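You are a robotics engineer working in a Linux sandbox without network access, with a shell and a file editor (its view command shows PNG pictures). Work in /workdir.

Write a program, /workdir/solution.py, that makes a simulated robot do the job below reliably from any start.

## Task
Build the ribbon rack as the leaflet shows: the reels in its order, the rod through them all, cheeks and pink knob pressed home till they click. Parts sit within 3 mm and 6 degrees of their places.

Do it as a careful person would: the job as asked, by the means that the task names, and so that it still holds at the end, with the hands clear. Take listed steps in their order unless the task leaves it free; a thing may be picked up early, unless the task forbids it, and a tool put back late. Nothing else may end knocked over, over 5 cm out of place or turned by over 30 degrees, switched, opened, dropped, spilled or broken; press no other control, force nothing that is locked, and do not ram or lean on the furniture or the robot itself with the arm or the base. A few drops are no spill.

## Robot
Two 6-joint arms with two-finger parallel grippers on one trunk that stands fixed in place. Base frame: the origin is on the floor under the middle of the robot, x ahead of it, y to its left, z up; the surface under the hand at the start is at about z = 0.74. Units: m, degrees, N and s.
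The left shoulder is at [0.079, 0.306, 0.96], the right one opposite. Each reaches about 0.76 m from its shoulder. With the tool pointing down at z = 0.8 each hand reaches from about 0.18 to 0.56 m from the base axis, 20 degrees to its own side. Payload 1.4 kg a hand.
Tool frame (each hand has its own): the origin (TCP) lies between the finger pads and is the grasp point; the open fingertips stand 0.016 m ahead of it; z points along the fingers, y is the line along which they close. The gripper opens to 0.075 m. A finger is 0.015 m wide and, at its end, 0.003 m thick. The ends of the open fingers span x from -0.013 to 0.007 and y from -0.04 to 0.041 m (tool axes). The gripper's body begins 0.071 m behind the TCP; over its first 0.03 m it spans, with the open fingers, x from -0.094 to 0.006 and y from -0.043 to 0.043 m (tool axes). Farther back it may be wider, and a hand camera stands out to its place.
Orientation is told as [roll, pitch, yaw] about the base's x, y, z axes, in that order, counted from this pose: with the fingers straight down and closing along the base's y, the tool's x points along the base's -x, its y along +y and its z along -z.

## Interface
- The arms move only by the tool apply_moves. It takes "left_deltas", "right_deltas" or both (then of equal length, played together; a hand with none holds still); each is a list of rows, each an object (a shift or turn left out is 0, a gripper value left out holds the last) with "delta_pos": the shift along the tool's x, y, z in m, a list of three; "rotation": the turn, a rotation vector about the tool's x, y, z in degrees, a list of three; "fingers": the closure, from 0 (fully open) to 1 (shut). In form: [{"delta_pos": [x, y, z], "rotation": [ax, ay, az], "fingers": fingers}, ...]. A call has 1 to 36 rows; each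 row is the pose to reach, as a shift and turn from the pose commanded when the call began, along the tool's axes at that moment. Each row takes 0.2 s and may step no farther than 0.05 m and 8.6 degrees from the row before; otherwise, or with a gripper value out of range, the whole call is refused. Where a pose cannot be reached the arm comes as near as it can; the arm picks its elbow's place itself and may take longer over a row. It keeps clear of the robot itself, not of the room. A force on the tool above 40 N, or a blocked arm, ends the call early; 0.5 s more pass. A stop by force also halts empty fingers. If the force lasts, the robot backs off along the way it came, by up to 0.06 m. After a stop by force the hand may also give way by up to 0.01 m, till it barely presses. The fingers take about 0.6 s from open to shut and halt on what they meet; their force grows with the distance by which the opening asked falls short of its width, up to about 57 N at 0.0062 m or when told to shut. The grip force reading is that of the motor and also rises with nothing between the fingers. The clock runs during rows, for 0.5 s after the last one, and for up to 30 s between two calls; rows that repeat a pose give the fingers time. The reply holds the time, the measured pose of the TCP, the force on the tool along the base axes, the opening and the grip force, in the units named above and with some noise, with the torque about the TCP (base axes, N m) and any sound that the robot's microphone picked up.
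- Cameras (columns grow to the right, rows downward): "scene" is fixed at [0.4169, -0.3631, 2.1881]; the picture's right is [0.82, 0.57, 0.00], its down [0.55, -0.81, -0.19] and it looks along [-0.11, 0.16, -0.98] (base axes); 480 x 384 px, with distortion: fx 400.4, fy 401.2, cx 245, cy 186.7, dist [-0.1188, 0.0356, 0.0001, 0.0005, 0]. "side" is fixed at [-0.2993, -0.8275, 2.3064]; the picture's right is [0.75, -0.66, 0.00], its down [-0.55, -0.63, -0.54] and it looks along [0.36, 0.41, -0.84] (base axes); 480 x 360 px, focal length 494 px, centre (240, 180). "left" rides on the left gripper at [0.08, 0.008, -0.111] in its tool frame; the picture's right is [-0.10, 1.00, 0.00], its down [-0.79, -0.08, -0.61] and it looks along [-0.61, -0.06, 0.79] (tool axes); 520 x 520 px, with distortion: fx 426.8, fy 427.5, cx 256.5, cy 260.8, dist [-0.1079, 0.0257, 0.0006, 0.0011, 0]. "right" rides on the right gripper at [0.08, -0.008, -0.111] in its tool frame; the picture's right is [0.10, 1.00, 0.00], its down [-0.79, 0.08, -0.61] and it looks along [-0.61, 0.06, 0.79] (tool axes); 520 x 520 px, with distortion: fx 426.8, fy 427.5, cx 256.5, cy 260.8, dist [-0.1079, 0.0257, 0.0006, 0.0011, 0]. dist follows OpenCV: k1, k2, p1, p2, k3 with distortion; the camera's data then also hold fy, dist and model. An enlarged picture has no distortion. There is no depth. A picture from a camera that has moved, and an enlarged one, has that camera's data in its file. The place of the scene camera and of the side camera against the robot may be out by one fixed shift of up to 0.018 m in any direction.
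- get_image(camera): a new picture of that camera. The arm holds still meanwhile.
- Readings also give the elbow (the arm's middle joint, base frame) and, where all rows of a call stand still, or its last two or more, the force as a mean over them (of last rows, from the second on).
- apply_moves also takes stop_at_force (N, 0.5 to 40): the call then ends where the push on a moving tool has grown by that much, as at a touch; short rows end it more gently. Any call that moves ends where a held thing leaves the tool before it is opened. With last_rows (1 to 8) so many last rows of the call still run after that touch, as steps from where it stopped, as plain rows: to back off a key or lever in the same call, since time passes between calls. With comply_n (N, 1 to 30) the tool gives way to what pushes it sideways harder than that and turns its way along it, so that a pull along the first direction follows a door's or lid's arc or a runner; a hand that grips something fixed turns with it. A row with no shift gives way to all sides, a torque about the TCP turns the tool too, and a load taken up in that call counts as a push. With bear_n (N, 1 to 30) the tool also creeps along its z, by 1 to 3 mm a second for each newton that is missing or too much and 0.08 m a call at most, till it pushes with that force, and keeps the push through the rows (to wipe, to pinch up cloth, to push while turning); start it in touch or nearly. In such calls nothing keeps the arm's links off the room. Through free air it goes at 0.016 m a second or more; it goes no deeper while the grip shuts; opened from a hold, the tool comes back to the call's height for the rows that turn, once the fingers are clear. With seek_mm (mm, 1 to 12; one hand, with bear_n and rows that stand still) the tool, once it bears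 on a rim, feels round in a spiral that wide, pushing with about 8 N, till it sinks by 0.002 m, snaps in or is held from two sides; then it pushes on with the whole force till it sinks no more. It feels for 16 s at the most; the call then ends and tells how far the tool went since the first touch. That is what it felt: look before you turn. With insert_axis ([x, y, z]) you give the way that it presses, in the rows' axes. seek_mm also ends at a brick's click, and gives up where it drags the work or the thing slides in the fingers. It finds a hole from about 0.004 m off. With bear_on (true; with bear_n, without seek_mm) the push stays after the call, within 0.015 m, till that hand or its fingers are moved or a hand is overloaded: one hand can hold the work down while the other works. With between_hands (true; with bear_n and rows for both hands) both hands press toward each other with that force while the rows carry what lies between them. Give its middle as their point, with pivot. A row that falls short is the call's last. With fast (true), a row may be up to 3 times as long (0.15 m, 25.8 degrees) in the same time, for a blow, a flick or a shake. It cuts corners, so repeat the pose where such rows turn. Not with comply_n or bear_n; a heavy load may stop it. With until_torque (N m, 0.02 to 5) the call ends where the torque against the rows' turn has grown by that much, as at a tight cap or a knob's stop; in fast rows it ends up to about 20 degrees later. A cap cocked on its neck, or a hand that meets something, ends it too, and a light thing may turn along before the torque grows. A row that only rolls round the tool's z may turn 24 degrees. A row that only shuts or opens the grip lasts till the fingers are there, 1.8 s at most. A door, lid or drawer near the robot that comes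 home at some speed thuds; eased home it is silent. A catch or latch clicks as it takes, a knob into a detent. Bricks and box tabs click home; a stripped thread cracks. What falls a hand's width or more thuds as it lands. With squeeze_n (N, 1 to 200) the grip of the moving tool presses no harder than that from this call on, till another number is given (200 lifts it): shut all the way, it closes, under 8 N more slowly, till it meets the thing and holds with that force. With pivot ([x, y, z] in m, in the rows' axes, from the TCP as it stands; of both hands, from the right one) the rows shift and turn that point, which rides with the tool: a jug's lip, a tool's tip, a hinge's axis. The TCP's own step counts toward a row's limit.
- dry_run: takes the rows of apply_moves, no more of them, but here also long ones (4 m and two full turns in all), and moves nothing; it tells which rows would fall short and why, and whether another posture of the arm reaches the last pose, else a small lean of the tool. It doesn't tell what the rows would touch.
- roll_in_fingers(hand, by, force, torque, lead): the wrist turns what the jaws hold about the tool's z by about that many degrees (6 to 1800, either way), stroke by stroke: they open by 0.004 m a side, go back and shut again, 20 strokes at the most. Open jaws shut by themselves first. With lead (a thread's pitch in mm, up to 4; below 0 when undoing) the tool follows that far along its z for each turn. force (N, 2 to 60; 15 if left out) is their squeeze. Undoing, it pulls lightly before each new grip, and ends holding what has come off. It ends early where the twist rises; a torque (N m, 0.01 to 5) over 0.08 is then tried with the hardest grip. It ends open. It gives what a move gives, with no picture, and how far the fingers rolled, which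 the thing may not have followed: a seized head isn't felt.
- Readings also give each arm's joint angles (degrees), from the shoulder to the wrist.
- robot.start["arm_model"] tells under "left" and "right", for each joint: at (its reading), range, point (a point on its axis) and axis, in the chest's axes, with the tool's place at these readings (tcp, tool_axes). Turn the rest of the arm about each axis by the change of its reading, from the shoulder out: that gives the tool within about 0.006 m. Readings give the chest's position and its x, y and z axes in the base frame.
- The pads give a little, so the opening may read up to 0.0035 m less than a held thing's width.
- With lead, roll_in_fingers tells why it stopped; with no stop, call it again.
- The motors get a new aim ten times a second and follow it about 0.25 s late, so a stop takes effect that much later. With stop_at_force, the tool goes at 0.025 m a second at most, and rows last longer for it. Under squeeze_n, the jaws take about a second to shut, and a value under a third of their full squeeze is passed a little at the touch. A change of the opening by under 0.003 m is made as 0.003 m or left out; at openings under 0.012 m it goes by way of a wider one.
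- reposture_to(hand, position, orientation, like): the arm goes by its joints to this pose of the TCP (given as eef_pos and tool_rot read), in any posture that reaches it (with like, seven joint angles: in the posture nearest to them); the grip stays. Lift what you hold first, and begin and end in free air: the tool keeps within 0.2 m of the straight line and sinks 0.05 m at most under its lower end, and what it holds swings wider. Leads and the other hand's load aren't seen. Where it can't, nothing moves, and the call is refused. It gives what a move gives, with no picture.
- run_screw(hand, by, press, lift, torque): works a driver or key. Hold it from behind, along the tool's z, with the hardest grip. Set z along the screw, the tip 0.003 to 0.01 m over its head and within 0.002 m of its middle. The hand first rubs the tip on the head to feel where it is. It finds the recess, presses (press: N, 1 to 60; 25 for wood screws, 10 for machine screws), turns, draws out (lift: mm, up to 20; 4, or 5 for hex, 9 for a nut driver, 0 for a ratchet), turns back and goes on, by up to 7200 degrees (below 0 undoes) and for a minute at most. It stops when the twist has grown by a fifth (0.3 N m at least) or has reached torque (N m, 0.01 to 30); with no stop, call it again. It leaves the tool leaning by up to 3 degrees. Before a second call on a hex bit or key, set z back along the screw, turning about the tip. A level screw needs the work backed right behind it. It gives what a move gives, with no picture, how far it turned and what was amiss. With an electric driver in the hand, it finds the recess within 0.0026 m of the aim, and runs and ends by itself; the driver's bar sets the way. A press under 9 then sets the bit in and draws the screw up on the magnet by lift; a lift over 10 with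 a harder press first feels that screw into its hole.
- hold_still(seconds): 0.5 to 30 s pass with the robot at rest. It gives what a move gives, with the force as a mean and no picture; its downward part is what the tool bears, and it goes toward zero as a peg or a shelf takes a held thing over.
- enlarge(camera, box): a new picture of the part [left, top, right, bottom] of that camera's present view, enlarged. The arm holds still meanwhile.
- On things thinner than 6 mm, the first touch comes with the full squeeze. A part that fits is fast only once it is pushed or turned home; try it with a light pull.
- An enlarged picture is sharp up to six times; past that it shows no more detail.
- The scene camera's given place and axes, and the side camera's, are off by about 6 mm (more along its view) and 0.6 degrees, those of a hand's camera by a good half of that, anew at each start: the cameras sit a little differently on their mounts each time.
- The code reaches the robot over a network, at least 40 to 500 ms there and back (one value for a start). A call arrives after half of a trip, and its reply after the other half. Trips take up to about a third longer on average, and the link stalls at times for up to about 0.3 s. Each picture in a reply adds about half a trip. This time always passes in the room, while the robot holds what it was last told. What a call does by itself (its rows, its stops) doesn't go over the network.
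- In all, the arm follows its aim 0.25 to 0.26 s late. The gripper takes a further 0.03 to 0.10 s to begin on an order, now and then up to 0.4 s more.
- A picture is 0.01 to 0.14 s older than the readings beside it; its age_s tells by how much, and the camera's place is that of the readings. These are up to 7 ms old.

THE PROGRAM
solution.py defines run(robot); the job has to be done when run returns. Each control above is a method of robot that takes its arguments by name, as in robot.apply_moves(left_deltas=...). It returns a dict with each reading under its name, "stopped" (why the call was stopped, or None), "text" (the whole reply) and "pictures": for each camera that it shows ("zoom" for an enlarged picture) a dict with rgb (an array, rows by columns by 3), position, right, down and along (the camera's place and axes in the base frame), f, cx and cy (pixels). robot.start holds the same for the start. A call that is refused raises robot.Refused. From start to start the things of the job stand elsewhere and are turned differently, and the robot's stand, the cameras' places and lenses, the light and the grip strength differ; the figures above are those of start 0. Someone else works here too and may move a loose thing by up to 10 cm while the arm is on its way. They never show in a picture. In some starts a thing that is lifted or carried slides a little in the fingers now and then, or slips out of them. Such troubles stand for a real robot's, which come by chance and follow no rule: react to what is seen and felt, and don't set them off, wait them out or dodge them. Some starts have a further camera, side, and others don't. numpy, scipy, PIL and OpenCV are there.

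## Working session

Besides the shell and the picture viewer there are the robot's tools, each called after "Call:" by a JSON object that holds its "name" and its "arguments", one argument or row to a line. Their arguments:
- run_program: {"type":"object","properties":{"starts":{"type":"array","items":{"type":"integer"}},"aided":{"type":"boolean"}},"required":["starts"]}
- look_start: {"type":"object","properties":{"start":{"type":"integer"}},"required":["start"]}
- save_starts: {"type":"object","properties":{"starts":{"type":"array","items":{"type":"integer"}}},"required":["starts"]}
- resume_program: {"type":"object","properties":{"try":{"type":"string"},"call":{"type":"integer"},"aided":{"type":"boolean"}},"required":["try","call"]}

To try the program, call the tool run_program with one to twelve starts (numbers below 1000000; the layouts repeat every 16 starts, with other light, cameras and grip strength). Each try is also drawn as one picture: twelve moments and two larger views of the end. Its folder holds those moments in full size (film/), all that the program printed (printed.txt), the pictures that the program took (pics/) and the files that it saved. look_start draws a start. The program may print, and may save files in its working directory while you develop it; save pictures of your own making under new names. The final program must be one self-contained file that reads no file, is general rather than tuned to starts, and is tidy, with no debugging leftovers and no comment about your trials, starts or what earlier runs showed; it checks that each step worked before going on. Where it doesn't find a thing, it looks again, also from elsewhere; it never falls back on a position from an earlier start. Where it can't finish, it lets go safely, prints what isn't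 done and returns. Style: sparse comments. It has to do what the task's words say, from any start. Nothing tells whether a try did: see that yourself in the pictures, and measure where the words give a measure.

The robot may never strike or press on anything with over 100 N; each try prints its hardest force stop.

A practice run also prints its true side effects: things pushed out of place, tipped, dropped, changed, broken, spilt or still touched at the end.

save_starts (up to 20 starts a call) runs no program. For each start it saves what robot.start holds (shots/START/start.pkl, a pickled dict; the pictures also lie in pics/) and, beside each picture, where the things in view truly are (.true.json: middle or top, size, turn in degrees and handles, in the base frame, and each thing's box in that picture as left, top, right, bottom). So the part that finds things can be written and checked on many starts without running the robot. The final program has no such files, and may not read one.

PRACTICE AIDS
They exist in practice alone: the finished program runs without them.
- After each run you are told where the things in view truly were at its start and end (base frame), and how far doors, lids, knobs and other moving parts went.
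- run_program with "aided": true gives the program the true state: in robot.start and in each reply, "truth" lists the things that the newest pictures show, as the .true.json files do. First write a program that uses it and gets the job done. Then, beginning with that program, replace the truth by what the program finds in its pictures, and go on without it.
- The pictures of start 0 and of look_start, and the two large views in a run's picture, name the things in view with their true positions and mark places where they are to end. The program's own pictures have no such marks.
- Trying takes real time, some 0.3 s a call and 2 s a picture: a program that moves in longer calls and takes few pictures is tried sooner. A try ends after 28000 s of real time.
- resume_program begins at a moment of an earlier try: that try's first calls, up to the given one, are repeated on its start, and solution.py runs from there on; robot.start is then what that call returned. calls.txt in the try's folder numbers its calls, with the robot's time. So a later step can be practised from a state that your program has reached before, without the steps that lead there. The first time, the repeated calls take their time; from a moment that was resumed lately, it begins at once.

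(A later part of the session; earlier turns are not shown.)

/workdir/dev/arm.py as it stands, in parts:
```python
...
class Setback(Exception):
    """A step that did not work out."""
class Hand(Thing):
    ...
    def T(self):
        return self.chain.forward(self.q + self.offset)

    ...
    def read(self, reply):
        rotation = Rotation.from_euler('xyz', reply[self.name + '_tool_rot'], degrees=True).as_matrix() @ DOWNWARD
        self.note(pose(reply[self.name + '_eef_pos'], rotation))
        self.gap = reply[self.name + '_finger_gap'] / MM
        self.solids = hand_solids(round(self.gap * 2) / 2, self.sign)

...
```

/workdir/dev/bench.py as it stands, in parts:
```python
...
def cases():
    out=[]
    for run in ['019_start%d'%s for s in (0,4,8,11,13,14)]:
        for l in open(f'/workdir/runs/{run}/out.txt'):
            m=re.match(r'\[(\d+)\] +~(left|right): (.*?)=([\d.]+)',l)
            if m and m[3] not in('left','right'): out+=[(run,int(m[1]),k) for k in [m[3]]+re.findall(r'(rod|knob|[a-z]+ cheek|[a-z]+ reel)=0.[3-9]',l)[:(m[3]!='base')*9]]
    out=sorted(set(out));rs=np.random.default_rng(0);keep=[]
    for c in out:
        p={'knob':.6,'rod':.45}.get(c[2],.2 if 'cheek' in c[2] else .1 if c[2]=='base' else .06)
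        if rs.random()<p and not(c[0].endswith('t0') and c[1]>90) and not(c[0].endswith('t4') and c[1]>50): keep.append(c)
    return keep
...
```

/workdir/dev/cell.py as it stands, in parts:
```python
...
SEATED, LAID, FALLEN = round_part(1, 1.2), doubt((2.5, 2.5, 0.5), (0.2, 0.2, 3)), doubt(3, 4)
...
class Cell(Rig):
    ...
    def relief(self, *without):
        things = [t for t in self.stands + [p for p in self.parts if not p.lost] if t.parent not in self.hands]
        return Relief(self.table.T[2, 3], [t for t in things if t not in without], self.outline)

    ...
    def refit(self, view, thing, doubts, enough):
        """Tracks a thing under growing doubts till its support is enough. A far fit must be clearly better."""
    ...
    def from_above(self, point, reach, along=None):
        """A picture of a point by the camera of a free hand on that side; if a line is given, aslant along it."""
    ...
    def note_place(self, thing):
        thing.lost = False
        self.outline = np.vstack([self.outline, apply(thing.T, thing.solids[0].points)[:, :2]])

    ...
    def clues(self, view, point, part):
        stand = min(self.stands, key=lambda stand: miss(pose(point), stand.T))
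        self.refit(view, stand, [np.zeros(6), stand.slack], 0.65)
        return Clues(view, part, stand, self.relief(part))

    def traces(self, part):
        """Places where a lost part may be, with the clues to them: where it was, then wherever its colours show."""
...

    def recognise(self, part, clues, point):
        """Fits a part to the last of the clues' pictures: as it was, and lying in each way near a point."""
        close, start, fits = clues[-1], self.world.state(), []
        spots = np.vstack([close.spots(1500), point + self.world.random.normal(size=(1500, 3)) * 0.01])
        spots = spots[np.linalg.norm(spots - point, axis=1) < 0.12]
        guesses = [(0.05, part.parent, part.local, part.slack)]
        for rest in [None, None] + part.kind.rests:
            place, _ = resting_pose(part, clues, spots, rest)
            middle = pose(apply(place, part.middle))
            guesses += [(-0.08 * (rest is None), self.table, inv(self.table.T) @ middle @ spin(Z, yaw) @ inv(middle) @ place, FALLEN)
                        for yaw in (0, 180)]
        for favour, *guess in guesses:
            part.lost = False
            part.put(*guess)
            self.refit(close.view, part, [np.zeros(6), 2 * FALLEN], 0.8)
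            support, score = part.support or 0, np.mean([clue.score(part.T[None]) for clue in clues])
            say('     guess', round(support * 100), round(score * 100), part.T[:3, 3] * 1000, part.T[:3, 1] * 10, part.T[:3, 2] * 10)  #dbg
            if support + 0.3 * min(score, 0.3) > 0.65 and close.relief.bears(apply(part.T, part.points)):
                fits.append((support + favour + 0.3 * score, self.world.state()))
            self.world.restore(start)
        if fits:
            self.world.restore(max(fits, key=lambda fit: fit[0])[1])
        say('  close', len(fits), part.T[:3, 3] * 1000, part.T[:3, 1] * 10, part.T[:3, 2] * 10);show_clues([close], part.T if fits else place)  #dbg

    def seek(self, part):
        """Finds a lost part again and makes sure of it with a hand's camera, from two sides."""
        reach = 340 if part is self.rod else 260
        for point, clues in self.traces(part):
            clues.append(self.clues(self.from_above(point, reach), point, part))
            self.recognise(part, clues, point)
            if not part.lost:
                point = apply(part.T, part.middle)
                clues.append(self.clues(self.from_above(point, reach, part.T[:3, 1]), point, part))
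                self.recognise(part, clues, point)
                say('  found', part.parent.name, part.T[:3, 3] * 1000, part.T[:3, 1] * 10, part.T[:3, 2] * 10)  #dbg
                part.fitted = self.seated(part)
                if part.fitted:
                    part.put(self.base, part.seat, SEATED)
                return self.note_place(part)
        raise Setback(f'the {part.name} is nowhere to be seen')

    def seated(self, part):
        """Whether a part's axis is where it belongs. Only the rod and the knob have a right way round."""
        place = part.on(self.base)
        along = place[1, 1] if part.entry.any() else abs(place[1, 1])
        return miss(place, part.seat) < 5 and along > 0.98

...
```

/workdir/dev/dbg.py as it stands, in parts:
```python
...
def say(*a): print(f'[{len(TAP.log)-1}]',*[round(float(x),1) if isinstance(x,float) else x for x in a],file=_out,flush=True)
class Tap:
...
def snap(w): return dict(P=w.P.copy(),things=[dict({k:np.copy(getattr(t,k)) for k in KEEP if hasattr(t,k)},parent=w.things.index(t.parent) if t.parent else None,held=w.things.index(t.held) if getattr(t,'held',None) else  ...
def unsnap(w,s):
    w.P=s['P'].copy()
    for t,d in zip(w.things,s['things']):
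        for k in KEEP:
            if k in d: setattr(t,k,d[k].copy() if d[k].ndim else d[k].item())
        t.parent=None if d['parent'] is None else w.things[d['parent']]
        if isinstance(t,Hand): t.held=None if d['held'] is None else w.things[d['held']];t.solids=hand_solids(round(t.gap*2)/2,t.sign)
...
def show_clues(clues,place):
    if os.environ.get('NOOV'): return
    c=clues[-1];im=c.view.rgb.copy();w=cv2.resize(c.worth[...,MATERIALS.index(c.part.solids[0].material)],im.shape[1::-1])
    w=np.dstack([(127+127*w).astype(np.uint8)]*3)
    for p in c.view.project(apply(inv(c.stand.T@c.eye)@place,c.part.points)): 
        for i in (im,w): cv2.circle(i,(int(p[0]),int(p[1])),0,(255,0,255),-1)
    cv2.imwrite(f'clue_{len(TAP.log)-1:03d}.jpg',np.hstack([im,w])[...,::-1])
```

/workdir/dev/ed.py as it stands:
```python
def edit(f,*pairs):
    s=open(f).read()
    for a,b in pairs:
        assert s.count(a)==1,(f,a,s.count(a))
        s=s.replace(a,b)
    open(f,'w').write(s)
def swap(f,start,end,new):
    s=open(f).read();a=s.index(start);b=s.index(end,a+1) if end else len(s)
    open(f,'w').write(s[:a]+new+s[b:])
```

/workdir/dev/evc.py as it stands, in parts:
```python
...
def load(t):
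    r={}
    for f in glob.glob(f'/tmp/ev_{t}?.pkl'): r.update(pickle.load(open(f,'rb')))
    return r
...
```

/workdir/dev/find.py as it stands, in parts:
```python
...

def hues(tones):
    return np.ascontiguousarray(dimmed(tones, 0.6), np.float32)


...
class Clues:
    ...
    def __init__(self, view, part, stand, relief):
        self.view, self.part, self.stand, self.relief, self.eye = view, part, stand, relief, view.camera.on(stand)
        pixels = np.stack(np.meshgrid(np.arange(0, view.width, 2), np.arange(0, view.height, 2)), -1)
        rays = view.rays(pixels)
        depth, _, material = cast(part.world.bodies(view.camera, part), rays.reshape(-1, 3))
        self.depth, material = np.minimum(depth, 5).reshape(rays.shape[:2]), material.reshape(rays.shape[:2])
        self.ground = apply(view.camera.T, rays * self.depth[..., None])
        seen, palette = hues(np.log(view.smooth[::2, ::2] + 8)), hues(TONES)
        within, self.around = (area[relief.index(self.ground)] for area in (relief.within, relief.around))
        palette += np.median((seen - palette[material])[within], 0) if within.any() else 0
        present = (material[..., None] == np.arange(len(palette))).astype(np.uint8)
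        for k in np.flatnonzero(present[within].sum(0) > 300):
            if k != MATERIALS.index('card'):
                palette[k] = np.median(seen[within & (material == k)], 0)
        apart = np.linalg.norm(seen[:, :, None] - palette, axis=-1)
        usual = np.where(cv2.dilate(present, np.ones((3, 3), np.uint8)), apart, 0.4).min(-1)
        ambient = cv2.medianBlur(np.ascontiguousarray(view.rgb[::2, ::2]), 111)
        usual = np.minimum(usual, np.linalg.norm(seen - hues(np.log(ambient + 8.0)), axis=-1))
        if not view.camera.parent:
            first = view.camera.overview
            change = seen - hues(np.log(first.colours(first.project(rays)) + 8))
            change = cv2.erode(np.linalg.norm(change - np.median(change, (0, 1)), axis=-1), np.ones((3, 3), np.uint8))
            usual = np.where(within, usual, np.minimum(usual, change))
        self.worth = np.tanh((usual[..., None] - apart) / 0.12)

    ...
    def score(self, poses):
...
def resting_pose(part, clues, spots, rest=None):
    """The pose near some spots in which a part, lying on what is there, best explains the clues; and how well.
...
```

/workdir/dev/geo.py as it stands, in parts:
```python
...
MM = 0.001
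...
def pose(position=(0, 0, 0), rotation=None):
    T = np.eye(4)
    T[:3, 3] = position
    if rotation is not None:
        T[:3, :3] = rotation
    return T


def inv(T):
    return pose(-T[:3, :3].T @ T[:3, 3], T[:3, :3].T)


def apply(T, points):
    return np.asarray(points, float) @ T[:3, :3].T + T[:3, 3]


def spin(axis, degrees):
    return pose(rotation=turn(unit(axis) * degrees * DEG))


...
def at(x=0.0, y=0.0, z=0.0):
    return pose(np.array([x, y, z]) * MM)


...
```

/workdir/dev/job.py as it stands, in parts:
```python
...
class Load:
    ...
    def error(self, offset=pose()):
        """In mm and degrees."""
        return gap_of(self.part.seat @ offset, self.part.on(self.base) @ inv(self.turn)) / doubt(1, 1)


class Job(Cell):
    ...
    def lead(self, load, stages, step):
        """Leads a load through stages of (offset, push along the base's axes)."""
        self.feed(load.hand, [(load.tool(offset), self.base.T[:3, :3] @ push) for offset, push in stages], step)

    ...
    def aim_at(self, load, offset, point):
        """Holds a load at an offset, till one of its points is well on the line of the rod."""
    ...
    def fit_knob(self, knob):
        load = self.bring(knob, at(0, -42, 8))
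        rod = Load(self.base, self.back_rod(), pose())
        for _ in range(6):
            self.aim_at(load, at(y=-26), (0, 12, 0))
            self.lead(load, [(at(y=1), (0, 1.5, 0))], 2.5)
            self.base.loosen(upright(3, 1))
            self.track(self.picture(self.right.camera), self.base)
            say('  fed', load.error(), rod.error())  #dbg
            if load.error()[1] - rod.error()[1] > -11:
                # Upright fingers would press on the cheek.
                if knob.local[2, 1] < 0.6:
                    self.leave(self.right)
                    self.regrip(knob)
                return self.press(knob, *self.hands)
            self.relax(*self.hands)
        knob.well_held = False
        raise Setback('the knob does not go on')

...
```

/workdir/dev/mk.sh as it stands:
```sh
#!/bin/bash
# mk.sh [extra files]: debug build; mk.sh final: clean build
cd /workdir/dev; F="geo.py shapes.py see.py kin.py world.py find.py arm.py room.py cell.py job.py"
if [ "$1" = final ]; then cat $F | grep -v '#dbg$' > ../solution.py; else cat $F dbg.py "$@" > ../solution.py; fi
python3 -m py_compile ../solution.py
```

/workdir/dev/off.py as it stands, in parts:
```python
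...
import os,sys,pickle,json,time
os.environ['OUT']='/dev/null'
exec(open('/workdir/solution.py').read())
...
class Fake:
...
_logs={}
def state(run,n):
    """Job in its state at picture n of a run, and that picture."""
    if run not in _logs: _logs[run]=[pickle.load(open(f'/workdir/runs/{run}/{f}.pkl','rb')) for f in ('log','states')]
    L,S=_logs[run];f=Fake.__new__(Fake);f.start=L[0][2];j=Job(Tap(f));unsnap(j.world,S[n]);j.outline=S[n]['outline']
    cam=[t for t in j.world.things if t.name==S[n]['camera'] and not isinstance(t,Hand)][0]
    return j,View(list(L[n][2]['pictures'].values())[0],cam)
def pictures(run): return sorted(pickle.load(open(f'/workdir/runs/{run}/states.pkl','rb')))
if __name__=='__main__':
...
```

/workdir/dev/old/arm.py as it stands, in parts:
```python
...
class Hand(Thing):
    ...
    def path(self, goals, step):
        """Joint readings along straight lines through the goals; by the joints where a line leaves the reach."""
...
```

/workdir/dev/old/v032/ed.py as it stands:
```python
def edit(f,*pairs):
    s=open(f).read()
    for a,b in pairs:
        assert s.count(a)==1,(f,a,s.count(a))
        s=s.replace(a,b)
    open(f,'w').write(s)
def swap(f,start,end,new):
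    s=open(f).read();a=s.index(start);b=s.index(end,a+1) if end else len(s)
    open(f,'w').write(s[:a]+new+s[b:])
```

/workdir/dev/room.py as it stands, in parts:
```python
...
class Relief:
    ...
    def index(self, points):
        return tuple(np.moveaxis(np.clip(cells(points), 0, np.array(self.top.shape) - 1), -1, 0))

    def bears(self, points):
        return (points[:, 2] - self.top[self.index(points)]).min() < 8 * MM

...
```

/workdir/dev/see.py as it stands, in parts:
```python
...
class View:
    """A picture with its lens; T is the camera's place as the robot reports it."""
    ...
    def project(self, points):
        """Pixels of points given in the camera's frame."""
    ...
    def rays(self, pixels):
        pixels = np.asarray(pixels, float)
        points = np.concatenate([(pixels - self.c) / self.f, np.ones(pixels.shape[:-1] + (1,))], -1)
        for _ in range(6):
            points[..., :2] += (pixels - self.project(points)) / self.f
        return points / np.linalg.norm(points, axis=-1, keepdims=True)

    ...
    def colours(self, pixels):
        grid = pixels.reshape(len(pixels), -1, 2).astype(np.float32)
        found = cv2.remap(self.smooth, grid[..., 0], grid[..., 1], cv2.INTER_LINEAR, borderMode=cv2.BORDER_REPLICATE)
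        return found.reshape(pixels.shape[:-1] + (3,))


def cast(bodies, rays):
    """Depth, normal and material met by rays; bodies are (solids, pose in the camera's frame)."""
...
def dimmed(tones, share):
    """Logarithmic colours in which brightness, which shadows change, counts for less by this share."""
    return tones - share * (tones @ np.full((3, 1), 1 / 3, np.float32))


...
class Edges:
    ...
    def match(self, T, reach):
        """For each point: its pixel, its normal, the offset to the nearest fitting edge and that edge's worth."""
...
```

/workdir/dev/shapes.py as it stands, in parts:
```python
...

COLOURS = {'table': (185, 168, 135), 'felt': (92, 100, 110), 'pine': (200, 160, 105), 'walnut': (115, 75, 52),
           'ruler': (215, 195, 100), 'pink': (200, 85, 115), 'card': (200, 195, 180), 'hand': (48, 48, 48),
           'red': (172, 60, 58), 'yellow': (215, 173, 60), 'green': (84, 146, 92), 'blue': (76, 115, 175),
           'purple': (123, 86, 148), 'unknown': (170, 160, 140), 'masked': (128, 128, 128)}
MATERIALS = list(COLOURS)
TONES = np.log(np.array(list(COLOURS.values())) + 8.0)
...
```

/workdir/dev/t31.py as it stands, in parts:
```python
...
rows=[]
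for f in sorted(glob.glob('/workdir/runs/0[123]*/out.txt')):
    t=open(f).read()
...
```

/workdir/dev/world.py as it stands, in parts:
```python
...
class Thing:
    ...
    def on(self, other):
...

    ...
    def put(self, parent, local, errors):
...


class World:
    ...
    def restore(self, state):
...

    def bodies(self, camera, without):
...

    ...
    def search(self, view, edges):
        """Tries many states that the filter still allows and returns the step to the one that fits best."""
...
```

```bash
cd /workdir/dev; ./mk.sh; cat > t36.py <<'E'
# colours of parts lying free, relative to the clue palette
import os,glob;os.environ['NOOV']='1'
import off
from off import *
off._out=open('/dev/null','w')
cases=[]
for d in sorted(glob.glob('/workdir/runs/03[0-4]_start*')):
    run=os.path.basename(d)
    try: S=pickle.load(open(d+'/states.pkl','rb'))
    except Exception: continue
    lines=open(d+'/out.txt').read().split('\n')
    for i,l in enumerate(lines):
        m=re.match(r'\[(\d+)\] laid (.*?) \[',l)
        if m:
            # the look after the laying and the next look from the poised hand
            for l2 in lines[i-3:i+14]:
                m2=re.match(r'\[(\d+)\]\s+~(left|right): .*'+m[2]+r'=([\d.]+)',l2)
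                if m2 and int(m2[1])>int(m[1]) and float(m2[3])>0.7: cases.append((run,int(m2[1]),m[2]));break
pickle.dump(cases,open('/tmp/cases.pkl','wb'))
from collections import Counter
print(Counter(c[2] for c in cases),file=sys.stdout)
for run,n,name in cases:
    if 'cheek' not in name and name!='rod': continue
    j,v=state(run,n);off._logs.clear();part=[p for p in j.parts if p.name==name][0]
    j.refit(v,part,[np.zeros(6),4*LAID],0.65)
    c=j.clues(v,part.T[:3,3],part)
    pixels=np.stack(np.meshgrid(np.arange(0,v.width,2),np.arange(0,v.height,2)),-1);rays=v.rays(pixels)
    d,nor,_=cast([(part.solids,part.on(v.camera))],rays.reshape(-1,3));d=d.reshape(rays.shape[:2])
    d0,_,mat=cast(j.world.bodies(v.camera,part),rays.reshape(-1,3));mat=mat.reshape(d.shape)
    m=cv2.erode((d<c.depth).astype(np.uint8),np.ones((3,3)))>0
    near=(cv2.dilate(m.astype(np.uint8),np.ones((41,41)))>0)&np.isinf(d)
    k=np.bincount(mat[near]).argmax();L=np.log(v.smooth[::2,::2]+8)
    rel=np.median(L[m],0)-np.median(L[near&(mat==k)],0)-(TONES[MATERIALS.index('pine')]-TONES[k])
    print(run,n,name,MATERIALS[k],'bright',round(rel.mean(),2),'hue',np.round((rel-rel.mean())*100),'score',round(float(c.score(part.T[None])[0]),2),file=sys.stdout,flush=True)
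E
OMP_NUM_THREADS=1 python3 t36.py 2>&1 | tail -60
```

```text
Counter({'knob': 27, 'rod': 19, 'right cheek': 18, 'left cheek': 14, 'yellow reel': 1})
030_start31 205 rod table bright 0.08 hue [-4. -1.  5.] score 0.02
030_start32 51 right cheek table bright 0.08 hue [-4. -1.  5.] score 0.19
030_start33 203 rod table bright -0.07 hue [-3. -1.  4.] score 0.17
030_start34 211 rod table bright 0.04 hue [-4. -1.  5.] score 0.06
030_start38 195 rod table bright -0.05 hue [-3. -1.  3.] score 0.1
030_start42 217 rod table bright 0.04 hue [-4. -1.  5.] score 0.07
030_start44 213 rod table bright -0.07 hue [-2. -1.  3.] score 0.16
030_start45 211 rod table bright -0.07 hue [-3. -2.  4.] score -0.05
031_start1 197 rod table bright -0.07 hue [-3. -1.  4.] score 0.25
031_start13 211 rod table bright -0.03 hue [-3. -1.  4.] score 0.01
031_start2 217 rod table bright -0.02 hue [-3. -1.  5.] score 0.17
031_start3 212 rod table bright -0.03 hue [-4. -1.  5.] score -0.17
031_start35 49 right cheek felt bright -0.01 hue [-10.  -3.  13.] score 0.33
031_start39 39 right cheek felt bright -0.03 hue [-10.  -3.  13.] score 0.35
031_start41 39 right cheek felt bright -0.27 hue [-10.  -2.  13.] score 0.23
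032_start49 69 right cheek table bright -0.21 hue [-2. -0.  2.] score 0.06
032_start50 96 left cheek felt bright 0.04 hue [-12.  -3.  14.] score 1.35
032_start50 111 left cheek felt bright 0.05 hue [-12.  -3.  14.] score 1.38
032_start50 126 left cheek felt bright 0.06 hue [-11.  -3.  14.] score 1.37
032_start50 141 left cheek felt bright 0.06 hue [-12.  -3.  14.] score 1.38
032_start50 166 left cheek felt bright 0.02 hue [-11.  -2.  13.] score 1.38
032_start50 181 left cheek felt bright 0.03 hue [-11.  -2.  13.] score 1.37
032_start50 196 left cheek felt bright 0.02 hue [-11.  -2.  13.] score 1.37
032_start50 211 left cheek felt bright 0.03 hue [-11.  -2.  13.] score 1.38
032_start50 226 left cheek felt bright 0.03 hue [-11.  -3.  13.] score 1.39
032_start50 251 left cheek felt bright 0.0 hue [-11.  -3.  14.] score 0.82
032_start50 267 left cheek table bright -0.05 hue [-3. -1.  4.] score 0.13
032_start50 424 rod table bright 0.04 hue [-4. -1.  5.] score -0.06
032_start54 195 rod table bright -0.05 hue [-3. -1.  5.] score 0.27
032_start55 69 right cheek felt bright -0.04 hue [-11.  -3.  14.] score 0.82
032_start55 84 right cheek felt bright -0.06 hue [-11.  -3.  14.] score 0.31
032_start57 30 right cheek table bright 0.16 hue [-1. -0.  2.] score 0.09
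032_start58 96 right cheek felt bright -0.13 hue [-8. -3. 11.] score 0.27
032_start58 111 right cheek felt bright -0.13 hue [-8. -3. 11.] score 0.25
032_start58 126 right cheek felt bright -0.14 hue [-9. -3. 12.] score 0.29
032_start58 183 right cheek table bright 0.25 hue [-5. -1.  7.] score 0.09
033_start49 52 right cheek table bright 0.07 hue [-3. -1.  4.] score 0.12
033_start49 68 right cheek table bright -0.05 hue [-2.  0.  2.] score -0.04
033_start50 98 left cheek felt bright 0.04 hue [-11.  -2.  13.] score 1.38
033_start50 113 left cheek felt bright 0.04 hue [-11.  -2.  13.] score 1.38
033_start50 153 left cheek felt bright 0.02 hue [-10.  -3.  13.] score 0.27
033_start50 319 rod table bright 0.02 hue [-3. -1.  4.] score 0.12
033_start57 27 right cheek table bright 0.13 hue [-1. -0.  2.] score 0.13
034_start47 233 rod table bright 0.25 hue [-5. -1.  5.] score -0.25
034_start47 249 rod table bright 0.01 hue [-4. -1.  4.] score -0.22
034_start61 367 rod table bright -0.02 hue [-3. -1.  4.] score 0.08
034_start63 206 rod table bright 0.17 hue [-3. -1.  4.] score -0.08
034_start64 158 right cheek felt bright 0.1 hue [-11.  -3.  14.] score 0.34
034_start64 247 right cheek felt bright 0.08 hue [-10.  -3.  13.] score 0.29
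034_start64 341 right cheek felt bright 0.32 hue [-10.  -3.  12.] score 0.29
034_start65 197 rod table bright -0.04 hue [-3. -1.  4.] score 0.28
```

```bash
cd /workdir/dev; python3 - <<'E'
from ed import *
edit('find.py',("""        for k in np.flatnonzero(present[within].sum(0) > 300):
            if k != MATERIALS.index('card'):
                palette[k] = np.median(seen[within & (material == k)], 0)
""","""        broad = cv2.erode(present, np.ones((7, 7), np.uint8)).astype(bool) & within[..., None]
        for k in np.flatnonzero(broad.sum((0, 1)) > 200):
            if k != MATERIALS.index('card'):
                palette[k] = np.median(seen[broad[..., k]], 0)
"""))
E
./mk.sh; OMP_NUM_THREADS=1 python3 t36.py 2>&1 | grep table | awk '{print $1,$2,$3,$NF}' | tr '\n' ';'
```

```text
030_start31 205 rod -0.24;030_start32 51 right 0.18;030_start33 203 rod 0.08;030_start34 211 rod -0.32;030_start38 195 rod -0.33;030_start42 217 rod -0.15;030_start44 213 rod -0.18;030_start45 211 rod -0.16;031_start1 197 rod -0.08;031_start13 211 rod 0.13;031_start2 217 rod -0.35;031_start3 212 rod -0.23;032_start49 69 right 0.01;032_start50 267 left 0.08;032_start50 424 rod -0.31;032_start54 195 rod -0.2;032_start57 30 right 0.06;032_start58 183 right 0.01;033_start49 52 right 0.09;033_start49 68 right 0.16;033_start50 319 rod -0.31;033_start57 27 right 0.06;034_start47 233 rod -0.25;034_start47 249 rod -0.25;034_start61 367 rod 0.08;034_start63 206 rod -0.24;034_start65 197 rod -0.18;
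```

```bash
cd /workdir/dev; cat > t37.py <<'E'
import os,glob;os.environ['NOOV']='1'
import off
from off import *
off._out=open('/dev/null','w')
ims=[]
for run,n,name in [('031_start2',217,'rod'),('034_start47',233,'rod'),('033_start49',68,'right cheek'),('032_start58',183,'right cheek')]:
    j,v=state(run,n);off._logs.clear();part=[p for p in j.parts if p.name==name][0]
    j.refit(v,part,[np.zeros(6),4*LAID],0.65)
    c=j.clues(v,part.T[:3,3],part)
    pixels=np.stack(np.meshgrid(np.arange(0,v.width,2),np.arange(0,v.height,2)),-1);rays=v.rays(pixels)
    d,nor,_=cast([(part.solids,part.on(v.camera))],rays.reshape(-1,3));d=d.reshape(rays.shape[:2])
    d0,_,mat=cast(j.world.bodies(v.camera,part),rays.reshape(-1,3));mat=mat.reshape(d.shape)
    m=cv2.erode((d<c.depth).astype(np.uint8),np.ones((3,3)))>0
    near=(cv2.dilate(m.astype(np.uint8),np.ones((41,41)))>0)&np.isinf(d)
    S=v.smooth[::2,::2]
    print(run,'part',np.percentile(S[m],[15,50,85],axis=0).round().tolist(),'near',np.median(S[near&(mat==0)],0).round(),'table',np.median(S[(mat==0)&c.around],0).round(),file=sys.stdout)
    w=cv2.resize(c.worth[...,MATERIALS.index('pine')],(520,520));ims.append(np.hstack([v.rgb,np.dstack([(127+127*w).astype(np.uint8)]*3)]))
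cv2.imwrite('/tmp/a.png',cv2.resize(np.vstack([np.hstack(ims[:2]),np.hstack(ims[2:])]),None,fx=.65,fy=.65)[...,::-1])
E
OMP_NUM_THREADS=1 python3 t37.py
```

```text
031_start2 part [[107.0, 89.0, 63.0], [155.0, 128.0, 91.0], [177.0, 152.0, 113.0]] near [152. 140. 115.] table [159. 147. 122.]
034_start47 part [[141.0, 110.0, 74.0], [171.0, 137.0, 96.0], [182.0, 146.0, 103.0]] near [127. 111.  89.] table [155. 130.  96.]
033_start49 part [[163.0, 136.0, 95.0], [203.0, 172.0, 123.0], [226.0, 195.0, 149.0]] near [203. 190. 163.] table [201. 187. 158.]
032_start58 part [[154.0, 129.0, 89.0], [207.0, 174.0, 125.0], [226.0, 193.0, 142.0]] near [155. 142. 115.] table [191. 180. 151.]
```

View /tmp/a.png

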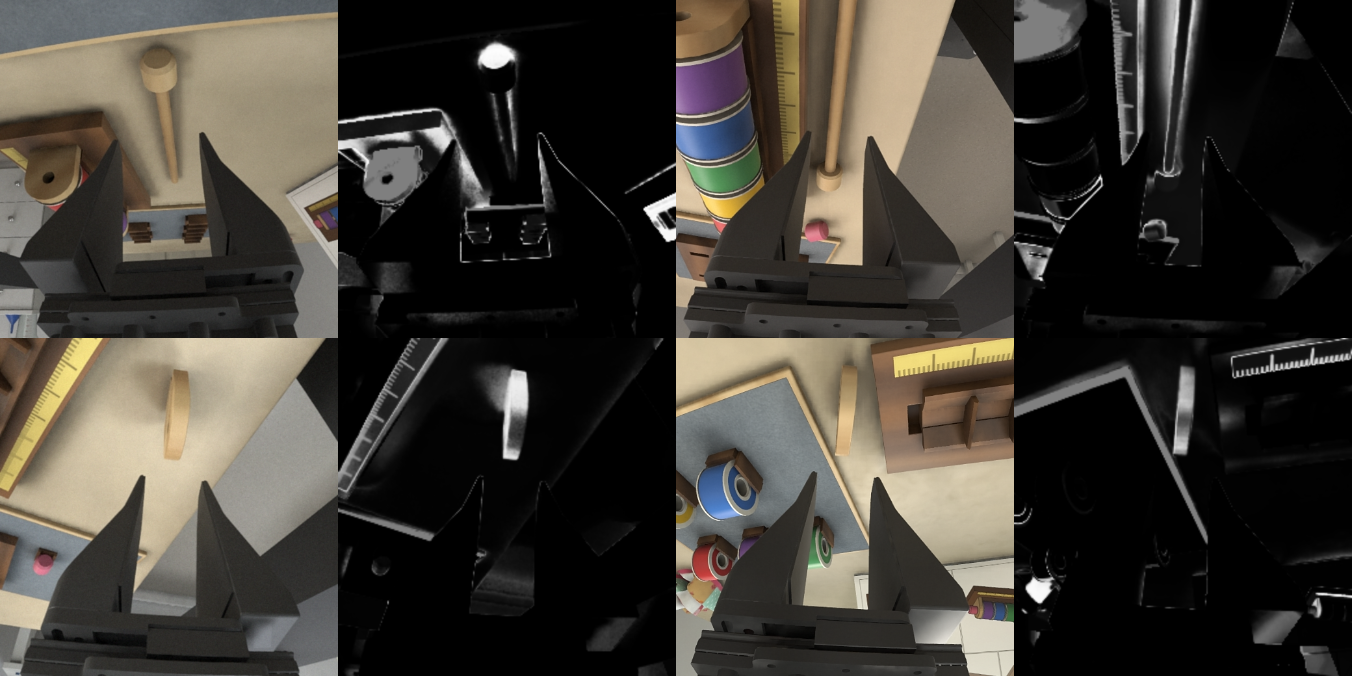

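```bash
cd /workdir/dev; cat > t38.py <<'E'
# moved parts: can recognise() find them from one picture?
import os,glob;os.environ['NOOV']='1'
import off
from off import *
off._out=open('/dev/null','w') if not os.environ.get('V') else sys.stdout
if not os.path.exists('/tmp/mv.pkl'):
    cases=pickle.load(open('/tmp/cases.pkl','rb'));seen={};out=[]
    for run,n,name in cases:
        j,v=state(run,n);off._logs.clear();part=[p for p in j.parts if p.name==name][0]
        j.refit(v,part,[np.zeros(6),4*LAID],0.65)
        key=(run,name,round(part.T[2,3],2));k=(name[-3:],)
        if key in seen or (part.support or 0)<.7 or sum(s[1]==name for s in seen)>=(6 if name=='knob' else 14): continue
        seen[key]=1;L,S=[pickle.load(open(f'/workdir/runs/{run}/{f}.pkl','rb')) for f in ('log','states')]
        out.append((run,n,name,L[0][2],list(L[n][2]['pictures'].values())[0],S[n]['camera'],dict(snap(j.world),outline=S[n]['outline'])))
    pickle.dump(out,open('/tmp/mv.pkl','wb'))
out=pickle.load(open('/tmp/mv.pkl','rb'));a,b=int(sys.argv[1]),int(sys.argv[2]);good=0;N=0
for i,(run,n,name,start,pic,cam,S) in list(enumerate(out))[a::b]:
    f=Fake.__new__(Fake);f.start=start;j=Job(Tap(f));unsnap(j.world,S);j.outline=S['outline']
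    v=View(pic,[t for t in j.world.things if t.name==cam and not isinstance(t,Hand)][0]);part=[p for p in j.parts if p.name==name][0]
    true=part.T;r=np.random.default_rng(i);an=r.uniform(0,6.28);d=r.uniform(.03,.1)
    part.put(j.table,inv(j.table.T)@pose(true[:3,3]+[d*np.cos(an),d*np.sin(an),0])@spin(Z,r.normal()*15)@pose(rotation=true[:3,:3]),LAID);part.lost=True
    for h in j.hands: h.held=None if h.held is part else h.held
    point=apply(part.T,part.middle);point[2]=j.table.T[2,3];t0=time.time()
    c=j.clues(v,point,part);sc=float(c.score(true[None])[0]);j.recognise(part,[c],point)
    e=np.linalg.norm(apply(part.T,part.middle)-apply(true,part.middle))/MM;ax=abs(part.T[:3,1]@true[:3,1]) if name!='rod' else part.T[:3,1]@true[:3,1]
    ok=not part.lost and e<8 and ax>.97 and ('cheek' not in name or part.T[:3,2]@true[:3,2]>.97);good+=ok;N+=1
    print(i,run,n,name,'ok' if ok else 'LOST' if part.lost else 'WRONG',round(sc,2),'' if ok else (round(e),round(float(part.support or 0),2),round(float(true[2,2]),1)),round(time.time()-t0),file=sys.stdout,flush=True)
print('good',good,N,file=sys.stdout)
E
cat > mv.sh <<'E'
#!/bin/bash
cd /workdir/dev; export OMP_NUM_THREADS=1; ./mk.sh
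python3 t38.py 0 2 > /tmp/m0.txt 2>&1 & python3 t38.py 1 2 > /tmp/m1.txt 2>&1; wait
cat /tmp/m0.txt /tmp/m1.txt | sort -n | grep -v ' ok '
E
chmod +x mv.sh; cp find.py /tmp/find_new.py; OMP_NUM_THREADS=1 python3 t38.py 0 1000; python3 - <<'E'
from ed import *
edit('find.py',("""        broad = cv2.erode(present, np.ones((7, 7), np.uint8)).astype(bool) & within[..., None]
        for k in np.flatnonzero(broad.sum((0, 1)) > 200):
            if k != MATERIALS.index('card'):
                palette[k] = np.median(seen[broad[..., k]], 0)
""","""        for k in np.flatnonzero(present[within].sum(0) > 300):
            if k != MATERIALS.index('card'):
                palette[k] = np.median(seen[within & (material == k)], 0)
"""))
E
time ./mv.sh
```

```text
0 030_start30 238 knob WRONG 0.21 (9, 0.91, 1.0) 7
good 0 1
0 030_start30 238 knob WRONG 0.21 (9, 0.91, 1.0) 8
good 10 19
good 12 20
2 030_start31 278 knob WRONG 0.42 (2, 0.8, 1.0) 5
4 030_start33 203 rod LOST 0.16 (109, 0.0, 1.0) 4
5 030_start33 303 knob WRONG 0.34 (1, 0.8, 1.0) 6
6 030_start34 211 rod LOST 0.06 (118, 0.0, 1.0) 5
7 030_start34 266 knob WRONG 0.1 (12, 0.81, 0.9) 5
9 030_start38 253 knob WRONG -0.06 (5, 0.79, 0.9) 6
11 030_start42 281 knob WRONG 0.42 (1, 0.81, 1.0) 6
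12 030_start44 213 rod LOST 0.14 (98, 0.0, 1.0) 4
15 031_start13 211 rod LOST -0.02 (103, 0.0, 1.0) 5
17 031_start3 212 rod LOST -0.18 (54, 0.0, 1.0) 5
20 031_start41 39 right cheek WRONG 0.22 (9, 1.0, 1.0) 9
27 032_start55 84 right cheek WRONG 0.26 (14, 0.97, 1.0) 8
29 032_start58 96 right cheek WRONG 0.28 (5, 0.91, -0.0) 10
32 033_start49 68 right cheek LOST -0.09 (70, 0.0, 1.0) 8
35 033_start50 319 rod LOST 0.09 (61, 0.0, 1.0) 8
38 034_start64 158 right cheek WRONG 0.2 (12, 0.9, 1.0) 6
real	2m20.198s
user	4m32.743s
sys	0m2.602s
```

```bash
cd /workdir/dev; cp find.py /tmp/find_old.py; cp cell.py /tmp/cell_old.py; python3 - <<'E'
from ed import *
edit('find.py',("""def hues(tones):
    return np.ascontiguousarray(dimmed(tones, 0.6), np.float32)
""","""def hues(tones, share=0.6):
    return np.ascontiguousarray(dimmed(tones, share), np.float32)


def tints(colours):
    return hues(np.log(colours + 8.0), 0.82)
"""),
("seen, palette = hues(np.log(view.smooth[::2, ::2] + 8)), hues(TONES)","seen, palette = tints(view.smooth[::2, ::2]), tints(np.array(list(COLOURS.values())))"),
("""            if k != MATERIALS.index('card'):
""","""            if MATERIALS[k] not in ('card', 'pine'):
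"""),
("seen - hues(np.log(ambient + 8.0))","seen - tints(ambient)"),
("seen - hues(np.log(first.colours(first.project(rays)) + 8))","seen - tints(first.colours(first.project(rays)))"),
("/ 0.12)","/ 0.1)"))
edit('shapes.py',("'pine': (200, 160, 105)","'pine': (195, 159, 108)"))
E
./mv.sh
```

```text
0 030_start30 238 knob WRONG 0.63 (8, 0.83, 1.0) 9
good 12 19
good 16 20
2 030_start31 278 knob WRONG 0.65 (2, 0.84, 1.0) 7
5 030_start33 303 knob WRONG 0.69 (1, 0.77, 1.0) 6
7 030_start34 266 knob WRONG 0.61 (4, 0.75, 0.9) 6
9 030_start38 253 knob WRONG 0.27 (5, 0.82, 0.9) 6
11 030_start42 281 knob WRONG 0.72 (1, 0.8, 1.0) 5
23 032_start50 267 left cheek WRONG 0.15 (9, 0.83, 1.0) 10
27 032_start55 84 right cheek WRONG 0.31 (11, 0.96, 1.0) 10
29 032_start58 96 right cheek WRONG 0.29 (4, 0.95, -0.0) 10
30 032_start58 183 right cheek WRONG 0.12 (10, 0.98, 1.0) 9
38 034_start64 158 right cheek WRONG 0.2 (12, 0.86, 1.0) 8
```

```bash
cd /workdir/dev; V=1 OMP_NUM_THREADS=1 python3 t38.py 2 1000 | grep -v '~' | cut -c1-120 | head -20;  V=1 OMP_NUM_THREADS=1 python3 t38.py 27 1000 | grep -v '~' | cut -c1-120 | head -20; python3 - <<'E'
import pickle,cv2,numpy as np
out=pickle.load(open('/tmp/mv.pkl','rb'))
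ims=[np.asarray(out[i][4]['rgb'])[:340,90:430] for i in (0,2,5,7,23,27,29,38)]
cv2.imwrite('/tmp/a.png',np.vstack([np.hstack(ims[:4]),np.hstack(ims[4:])])[...,::-1])
E
```

```text
[0]      guess 88 32 [475.4  81.2 727.6] [ 0.3 10.  -0. ] [ 0.1  0.  10. ]
[0]      guess 81 76 [479.2  50.9 747.7] [  0.1   0.5 -10. ] [-9.4 -3.4 -0.3]
[0]      guess 78 66 [479.1  51.  747.6] [  0.3   0.5 -10. ] [9.4 3.4 0.4]
[0]      guess 82 77 [479.1  50.9 747.7] [  0.2   0.5 -10. ] [-9.3 -3.5 -0.4]
[0]      guess 80 68 [479.1  50.9 747.7] [ -0.2   0.5 -10. ] [ 9.3  3.6 -0. ]
[0]      guess 59 77 [479.   54.  744.2] [-10.   -0.3   0.2] [ 0.2  0.  10. ]
[0]      guess 42 53 [478.9  49.1 749. ] [10.   0.7  0. ] [-0.  0. 10.]
[0]      guess 71 67 [479.3  50.5 747.3] [ 0.2 -0.6 10. ] [-0.1 10.   0.6]
[0]      guess 77 59 [479.2  50.4 747.4] [-0.2 -0.6 10. ] [  0.1 -10.   -0.6]
[0]      guess 84 75 [479.1  50.9 747.7] [  0.2   0.6 -10. ] [-8.4 -5.4 -0.4]
[0]      guess 78 69 [479.   51.  747.6] [  0.3   0.5 -10. ] [8.4 5.4 0.5]
[0]   close 10 [479.1  50.9 747.7] [  0.2   0.6 -10. ] [-8.4 -5.4 -0.4]
2 030_start31 278 knob WRONG 0.65 (2, 0.84, 1.0) 8
good 0 1
[0]      guess 35 -77 [ 354.7 -413.   791.1] [ 0.2 10.   0.2] [-0.1 -0.2 10. ]
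[0]      guess 63 42 [ 390.8 -366.   772.5] [1.7 9.8 0.9] [ 9.8 -1.7  0.4]
[0]      guess 95 38 [ 366.4 -362.4  772.4] [-2.1 -9.8  0.2] [-9.8  2.1  0.6]
[0]      guess 65 46 [ 391.7 -366.2  769.4] [1.7 9.8 0.9] [ 9.8 -1.7 -0.5]
[0]      guess 94 39 [ 366.7 -362.5  771.8] [-2.1 -9.8  0.2] [-9.8  2.1  0.5]
[0]      guess 86 35 [ 371.3 -364.2  791.8] [2.3 9.7 0. ] [-0.1  0.  10. ]
[0]      guess 86 33 [ 371.4 -364.2  791.7] [-2.3 -9.7 -0. ] [-0.1 -0.  10. ]
[0]      guess 0 0 [ 306.2 -382.   753.5] [ 0. -0. 10.] [6.4 7.7 0. ]
[0]      guess 0 -1 [ 292.1 -398.9  753.5] [-0. -0. 10.] [-6.4 -7.7 -0. ]
[0]      guess 76 44 [ 391.8 -368.1  769.1] [ 2.2  9.7 -0.3] [ 9.8 -2.2  0.2]
[0]      guess 96 39 [ 366.6 -362.4  772.3] [-2.1 -9.8  0.2] [-9.8  2.1  0.7]
[0]      guess 18 -25 [ 397.3 -363.9  753.6] [  0.   0. -10.] [4.2 9.1 0. ]
[0]      guess 12 -60 [ 387.9 -384.   753.5] [ -0.1   0.  -10. ] [-4.2 -9.1  0. ]
[0]      guess 75 41 [ 392.1 -367.9  768.9] [-2.1 -9.8  0.2] [ 9.7 -2.1 -0.6]
[0]      guess 96 37 [ 367.5 -362.2  771.2] [ 2.1  9.8 -0.2] [-9.8  2.1  0.5]
[0]   close 10 [ 366.6 -362.4  772.3] [-2.1 -9.8  0.2] [-9.8  2.1  0.7]
27 032_start55 84 right cheek WRONG 0.31 (11, 0.96, 1.0) 8
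good 0 1
```

View /tmp/a.png

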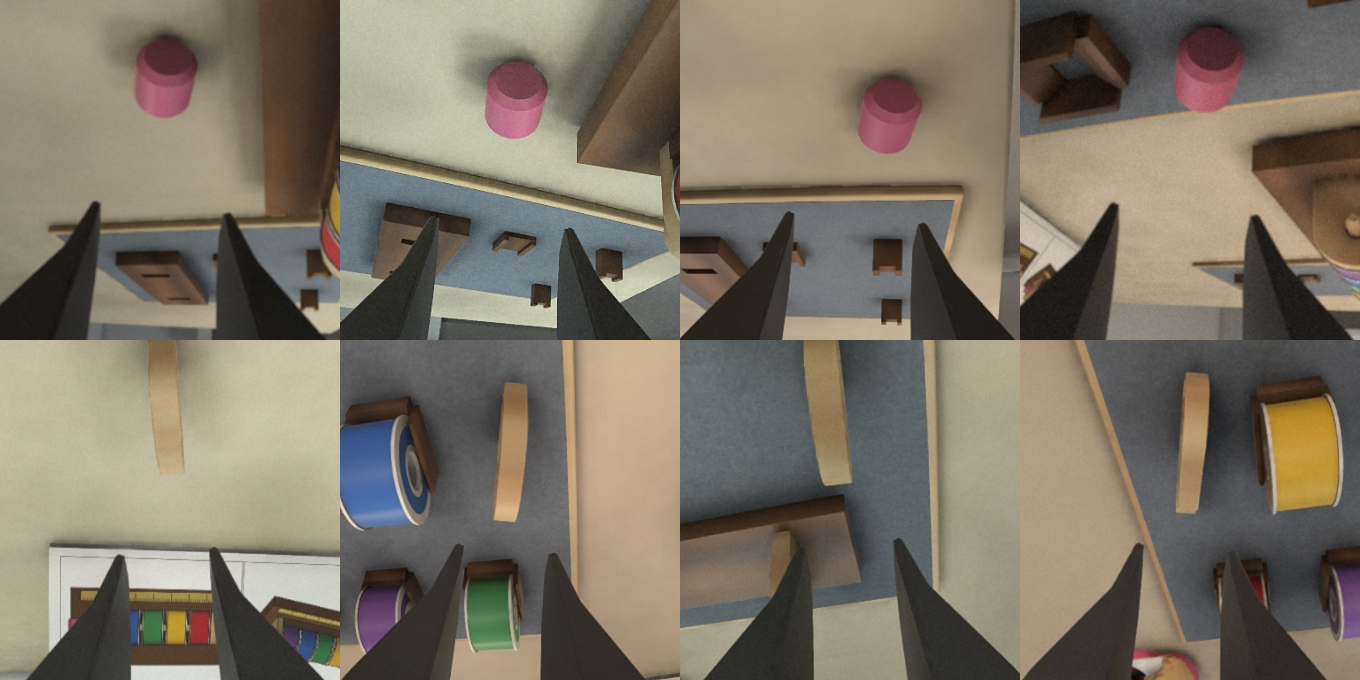

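```bash
cd /workdir/dev; python3 - <<'E'
from ed import *
swap('cell.py','    def recognise(self','    def seated(self','''    def recognise(self, part, clues, point):
        """Fits a part to the last of the clues' pictures, lying in each way near a point. Tells whether it is as it was."""
        close, start, fits = clues[-1], self.world.state(), []
        spots = np.vstack([close.spots(1500), point + self.world.random.normal(size=(1500, 3)) * 0.01])
        spots = spots[np.linalg.norm(spots - point, axis=1) < 0.12]
        guesses = [(0.05 + 0.07 * part.lost, part.parent, part.local, part.slack)]
        rests = [(0.1, pose(rotation=part.T[:3, :3]))] * part.lost + [(-0.08, None)] * 2 + [(0, rest) for rest in part.kind.rests]
        for favour, rest in rests:
            place, _ = resting_pose(part, clues, spots, rest)
            middle = pose(apply(place, part.middle))
            guesses += [(favour, self.table, inv(self.table.T) @ middle @ spin(Z, yaw) @ inv(middle) @ place, FALLEN)
                        for yaw in (0, 180)]
        for k, (favour, *guess) in enumerate(guesses):
            part.lost = False
            part.put(*guess)
            self.refit(close.view, part, [np.zeros(6), 2 * FALLEN], 0.8)
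            support, score = part.support or 0, np.mean([clue.score(part.T[None]) for clue in clues])
            say('     guess', round(support * 100), round(score * 100), part.T[:3, 3] * 1000, part.T[:3, 1] * 10, part.T[:3, 2] * 10)  #dbg
            if support + 0.3 * min(score, 0.3) > 0.65 and close.relief.bears(apply(part.T, part.points)):
                fits.append((support + favour + 0.3 * score, k, self.world.state()))
            self.world.restore(start)
        _, k, state = max(fits, default=(0, None, start))
        self.world.restore(state)
        say('  close', len(fits), k, part.T[:3, 3] * 1000, part.T[:3, 1] * 10, part.T[:3, 2] * 10);show_clues([close], part.T if fits else place)  #dbg
        return k == 0

    def seek(self, part):
        """Finds a lost part again, and looks at it with a hand's camera from side after side till two looks agree."""
        for point, clues in self.traces(part):
            along = None
            for look in range(4):
                view = self.from_above(point, 340 if part is self.rod else 260, along)
                clues.append(self.clues(view, point, part))
                if (self.recognise(part, clues, point) and look) or part.lost:
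                    break
                point = apply(part.T, part.middle)
                along = np.cross(Z, point - view.camera.T[:3, 3])
            if not part.lost:
                say('  found', part.parent.name, part.T[:3, 3] * 1000, part.T[:3, 1] * 10, part.T[:3, 2] * 10)  #dbg
                part.fitted = self.seated(part)
                if part.fitted:
                    part.put(self.base, part.seat, SEATED)
                return self.note_place(part)
        raise Setback(f'the {part.name} is nowhere to be seen')

''')
E
grep -n -A3 "def seated" cell.py | head; ./mv.sh
```

```text
291:    def seated(self, part):
292-        """Whether a part's axis is where it belongs. Only the rod and the knob have a right way round."""
293-        place = part.on(self.base)
294-        along = place[1, 1] if part.entry.any() else abs(place[1, 1])
0 030_start30 238 knob WRONG 0.63 (9, 0.82, 1.0) 11
good 13 19
good 17 20
2 030_start31 278 knob WRONG 0.65 (2, 0.8, 1.0) 9
7 030_start34 266 knob WRONG 0.61 (3, 0.81, 0.9) 8
9 030_start38 253 knob WRONG 0.27 (5, 0.79, 0.9) 9
11 030_start42 281 knob WRONG 0.72 (1, 0.79, 1.0) 8
27 032_start55 84 right cheek WRONG 0.31 (11, 0.96, 1.0) 8
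29 032_start58 96 right cheek WRONG 0.29 (5, 0.93, -0.0) 9
31 033_start49 52 right cheek WRONG 0.21 (2, 0.99, 0.0) 10
38 034_start64 158 right cheek WRONG 0.2 (13, 0.98, 1.0) 7
```

```bash
cd /workdir/runs; python3 - <<'E'
import glob,re
for d in sorted(glob.glob('03[0-4]_start*')):
    L=open(d+'/out.txt').read().split('\n');o=[]
    for i,l in enumerate(L):
        m=re.match(r'\[\d+\]   fed \[(.*?)\] \[(.*?)\]$',l)
        if m:
            a,b=[list(map(float,g.split())) for g in m.groups()]
            nxt=[x for x in L[i+1:i+30] if re.search('press|left \[|SETB|aim|regrip',x) and 'lag' not in x][:1]
            o.append(f'{a[1]-b[1]:.1f}{"L" if nxt and "press" not in nxt[0] and "aim" not in nxt[0] else ""}')
    if o: print(d[1:3]+'_'+d[9:],*o,end='; ')
E
```

```text
30_30 -4.7L; 30_31 -2.9L; 30_32 -1.9L; 30_33 -2.3L; 30_34 -2.5; 30_38 -0.1L; 30_42 -4.1L; 30_44 -2.6L; 30_45 -2.6; 31_1 -3.9L; 31_13 -3.7L; 31_2 -4.7; 31_3 -2.8L; 31_35 -3.0L; 31_36 -3.6; 31_39 -0.8L; 31_40 -2.1; 31_41 -17.5 -1.9L; 31_43 -5.0; 31_53 -2.4L; 31_8 -4.8L; 32_48 -3.1L; 32_50 -0.9; 32_52 -2.7; 32_54 -3.1L; 32_56 -24.8 -17.5 -13.0 -11.1 -11.3 -9.9L -2.7L; 33_50 -1.9L; 34_46 -3.7; 34_47 -2.9L; 34_59 -4.1L; 34_61 -3.9; 34_62 -11.0L -3.1; 34_63 -3.7; 34_65 -3.4L; <stdin>:8: SyntaxWarning: invalid escape sequence '\['
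```

```bash
cd /workdir/dev; python3 - <<'E'
from ed import *
edit('cell.py',("""        rests = [(0.1, pose(rotation=part.T[:3, :3]))] * part.lost + [(-0.08, None)] * 2 + [(0, rest) for rest in part.kind.rests]
        for favour, rest in rests:
""","""        rests = [(-0.08, None, 180)] * 2 + [(0, rest, 180) for rest in part.kind.rests]
        for favour, rest, step in rests + [(0.1, pose(rotation=part.T[:3, :3]), 45)] * part.lost:
"""),("                        for yaw in (0, 180)]","                        for yaw in range(0, 360, step)]"))
edit('job.py',("""        for _ in range(6):
            self.aim_at(load, at(y=-26), (0, 12, 0))
            self.lead(load, [(at(y=1), (0, 1.5, 0))], 2.5)
""","""        for push, short in ((1.5, 7), (2.5, 7), (2.5, 8), (3.5, 9), (3.5, 11), (3.5, 11)):
            self.aim_at(load, at(y=-26), (0, 12, 0))
            self.lead(load, [(at(y=1), (0, push, 0))], 2.5)
"""),("load.error()[1] - rod.error()[1] > -11:","rod.error()[1] - load.error()[1] < short:"))
E
sed -i 's/round(float(true\[2,2\]),1)),/round(float(true[2,2]),1),round(float(ax),2),round(float(part.T[:3,2]@true[:3,2]),2)),/' t38.py; ./mv.sh; cat ev.sh; grep -c . /tmp/ev_* 2>/dev/null | head
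```

```text
good 17 19
good 19 20
27 032_start55 84 right cheek WRONG 0.31 (11, 1.0, 1.0, 1.0, 1.0) 8
29 032_start58 96 right cheek WRONG 0.29 (4, 0.91, -0.0, 1.0, 0.02) 12
38 034_start64 158 right cheek WRONG 0.2 (12, 0.88, 1.0, 1.0, 1.0) 8
#!/bin/bash
cd /workdir/dev; export OMP_NUM_THREADS=1 PYTHONPATH=.:$PYTHONPATH STEP=3
python3 ev.py ${1}1 031_start1 031_start13 031_start40 & python3 ev.py ${1}2 031_start2 031_start36 030_start44; wait
/tmp/ev_a1.pkl:2924
/tmp/ev_a2.pkl:2455
/tmp/ev_b1.pkl:2923
/tmp/ev_b2.pkl:2467
/tmp/ev_hue1.pkl:3446
/tmp/ev_hue2.pkl:4771
/tmp/ev_new1.pkl:3510
/tmp/ev_new2.pkl:4760
/tmp/ev_old1.pkl:3477
/tmp/ev_old2.pkl:4758
```

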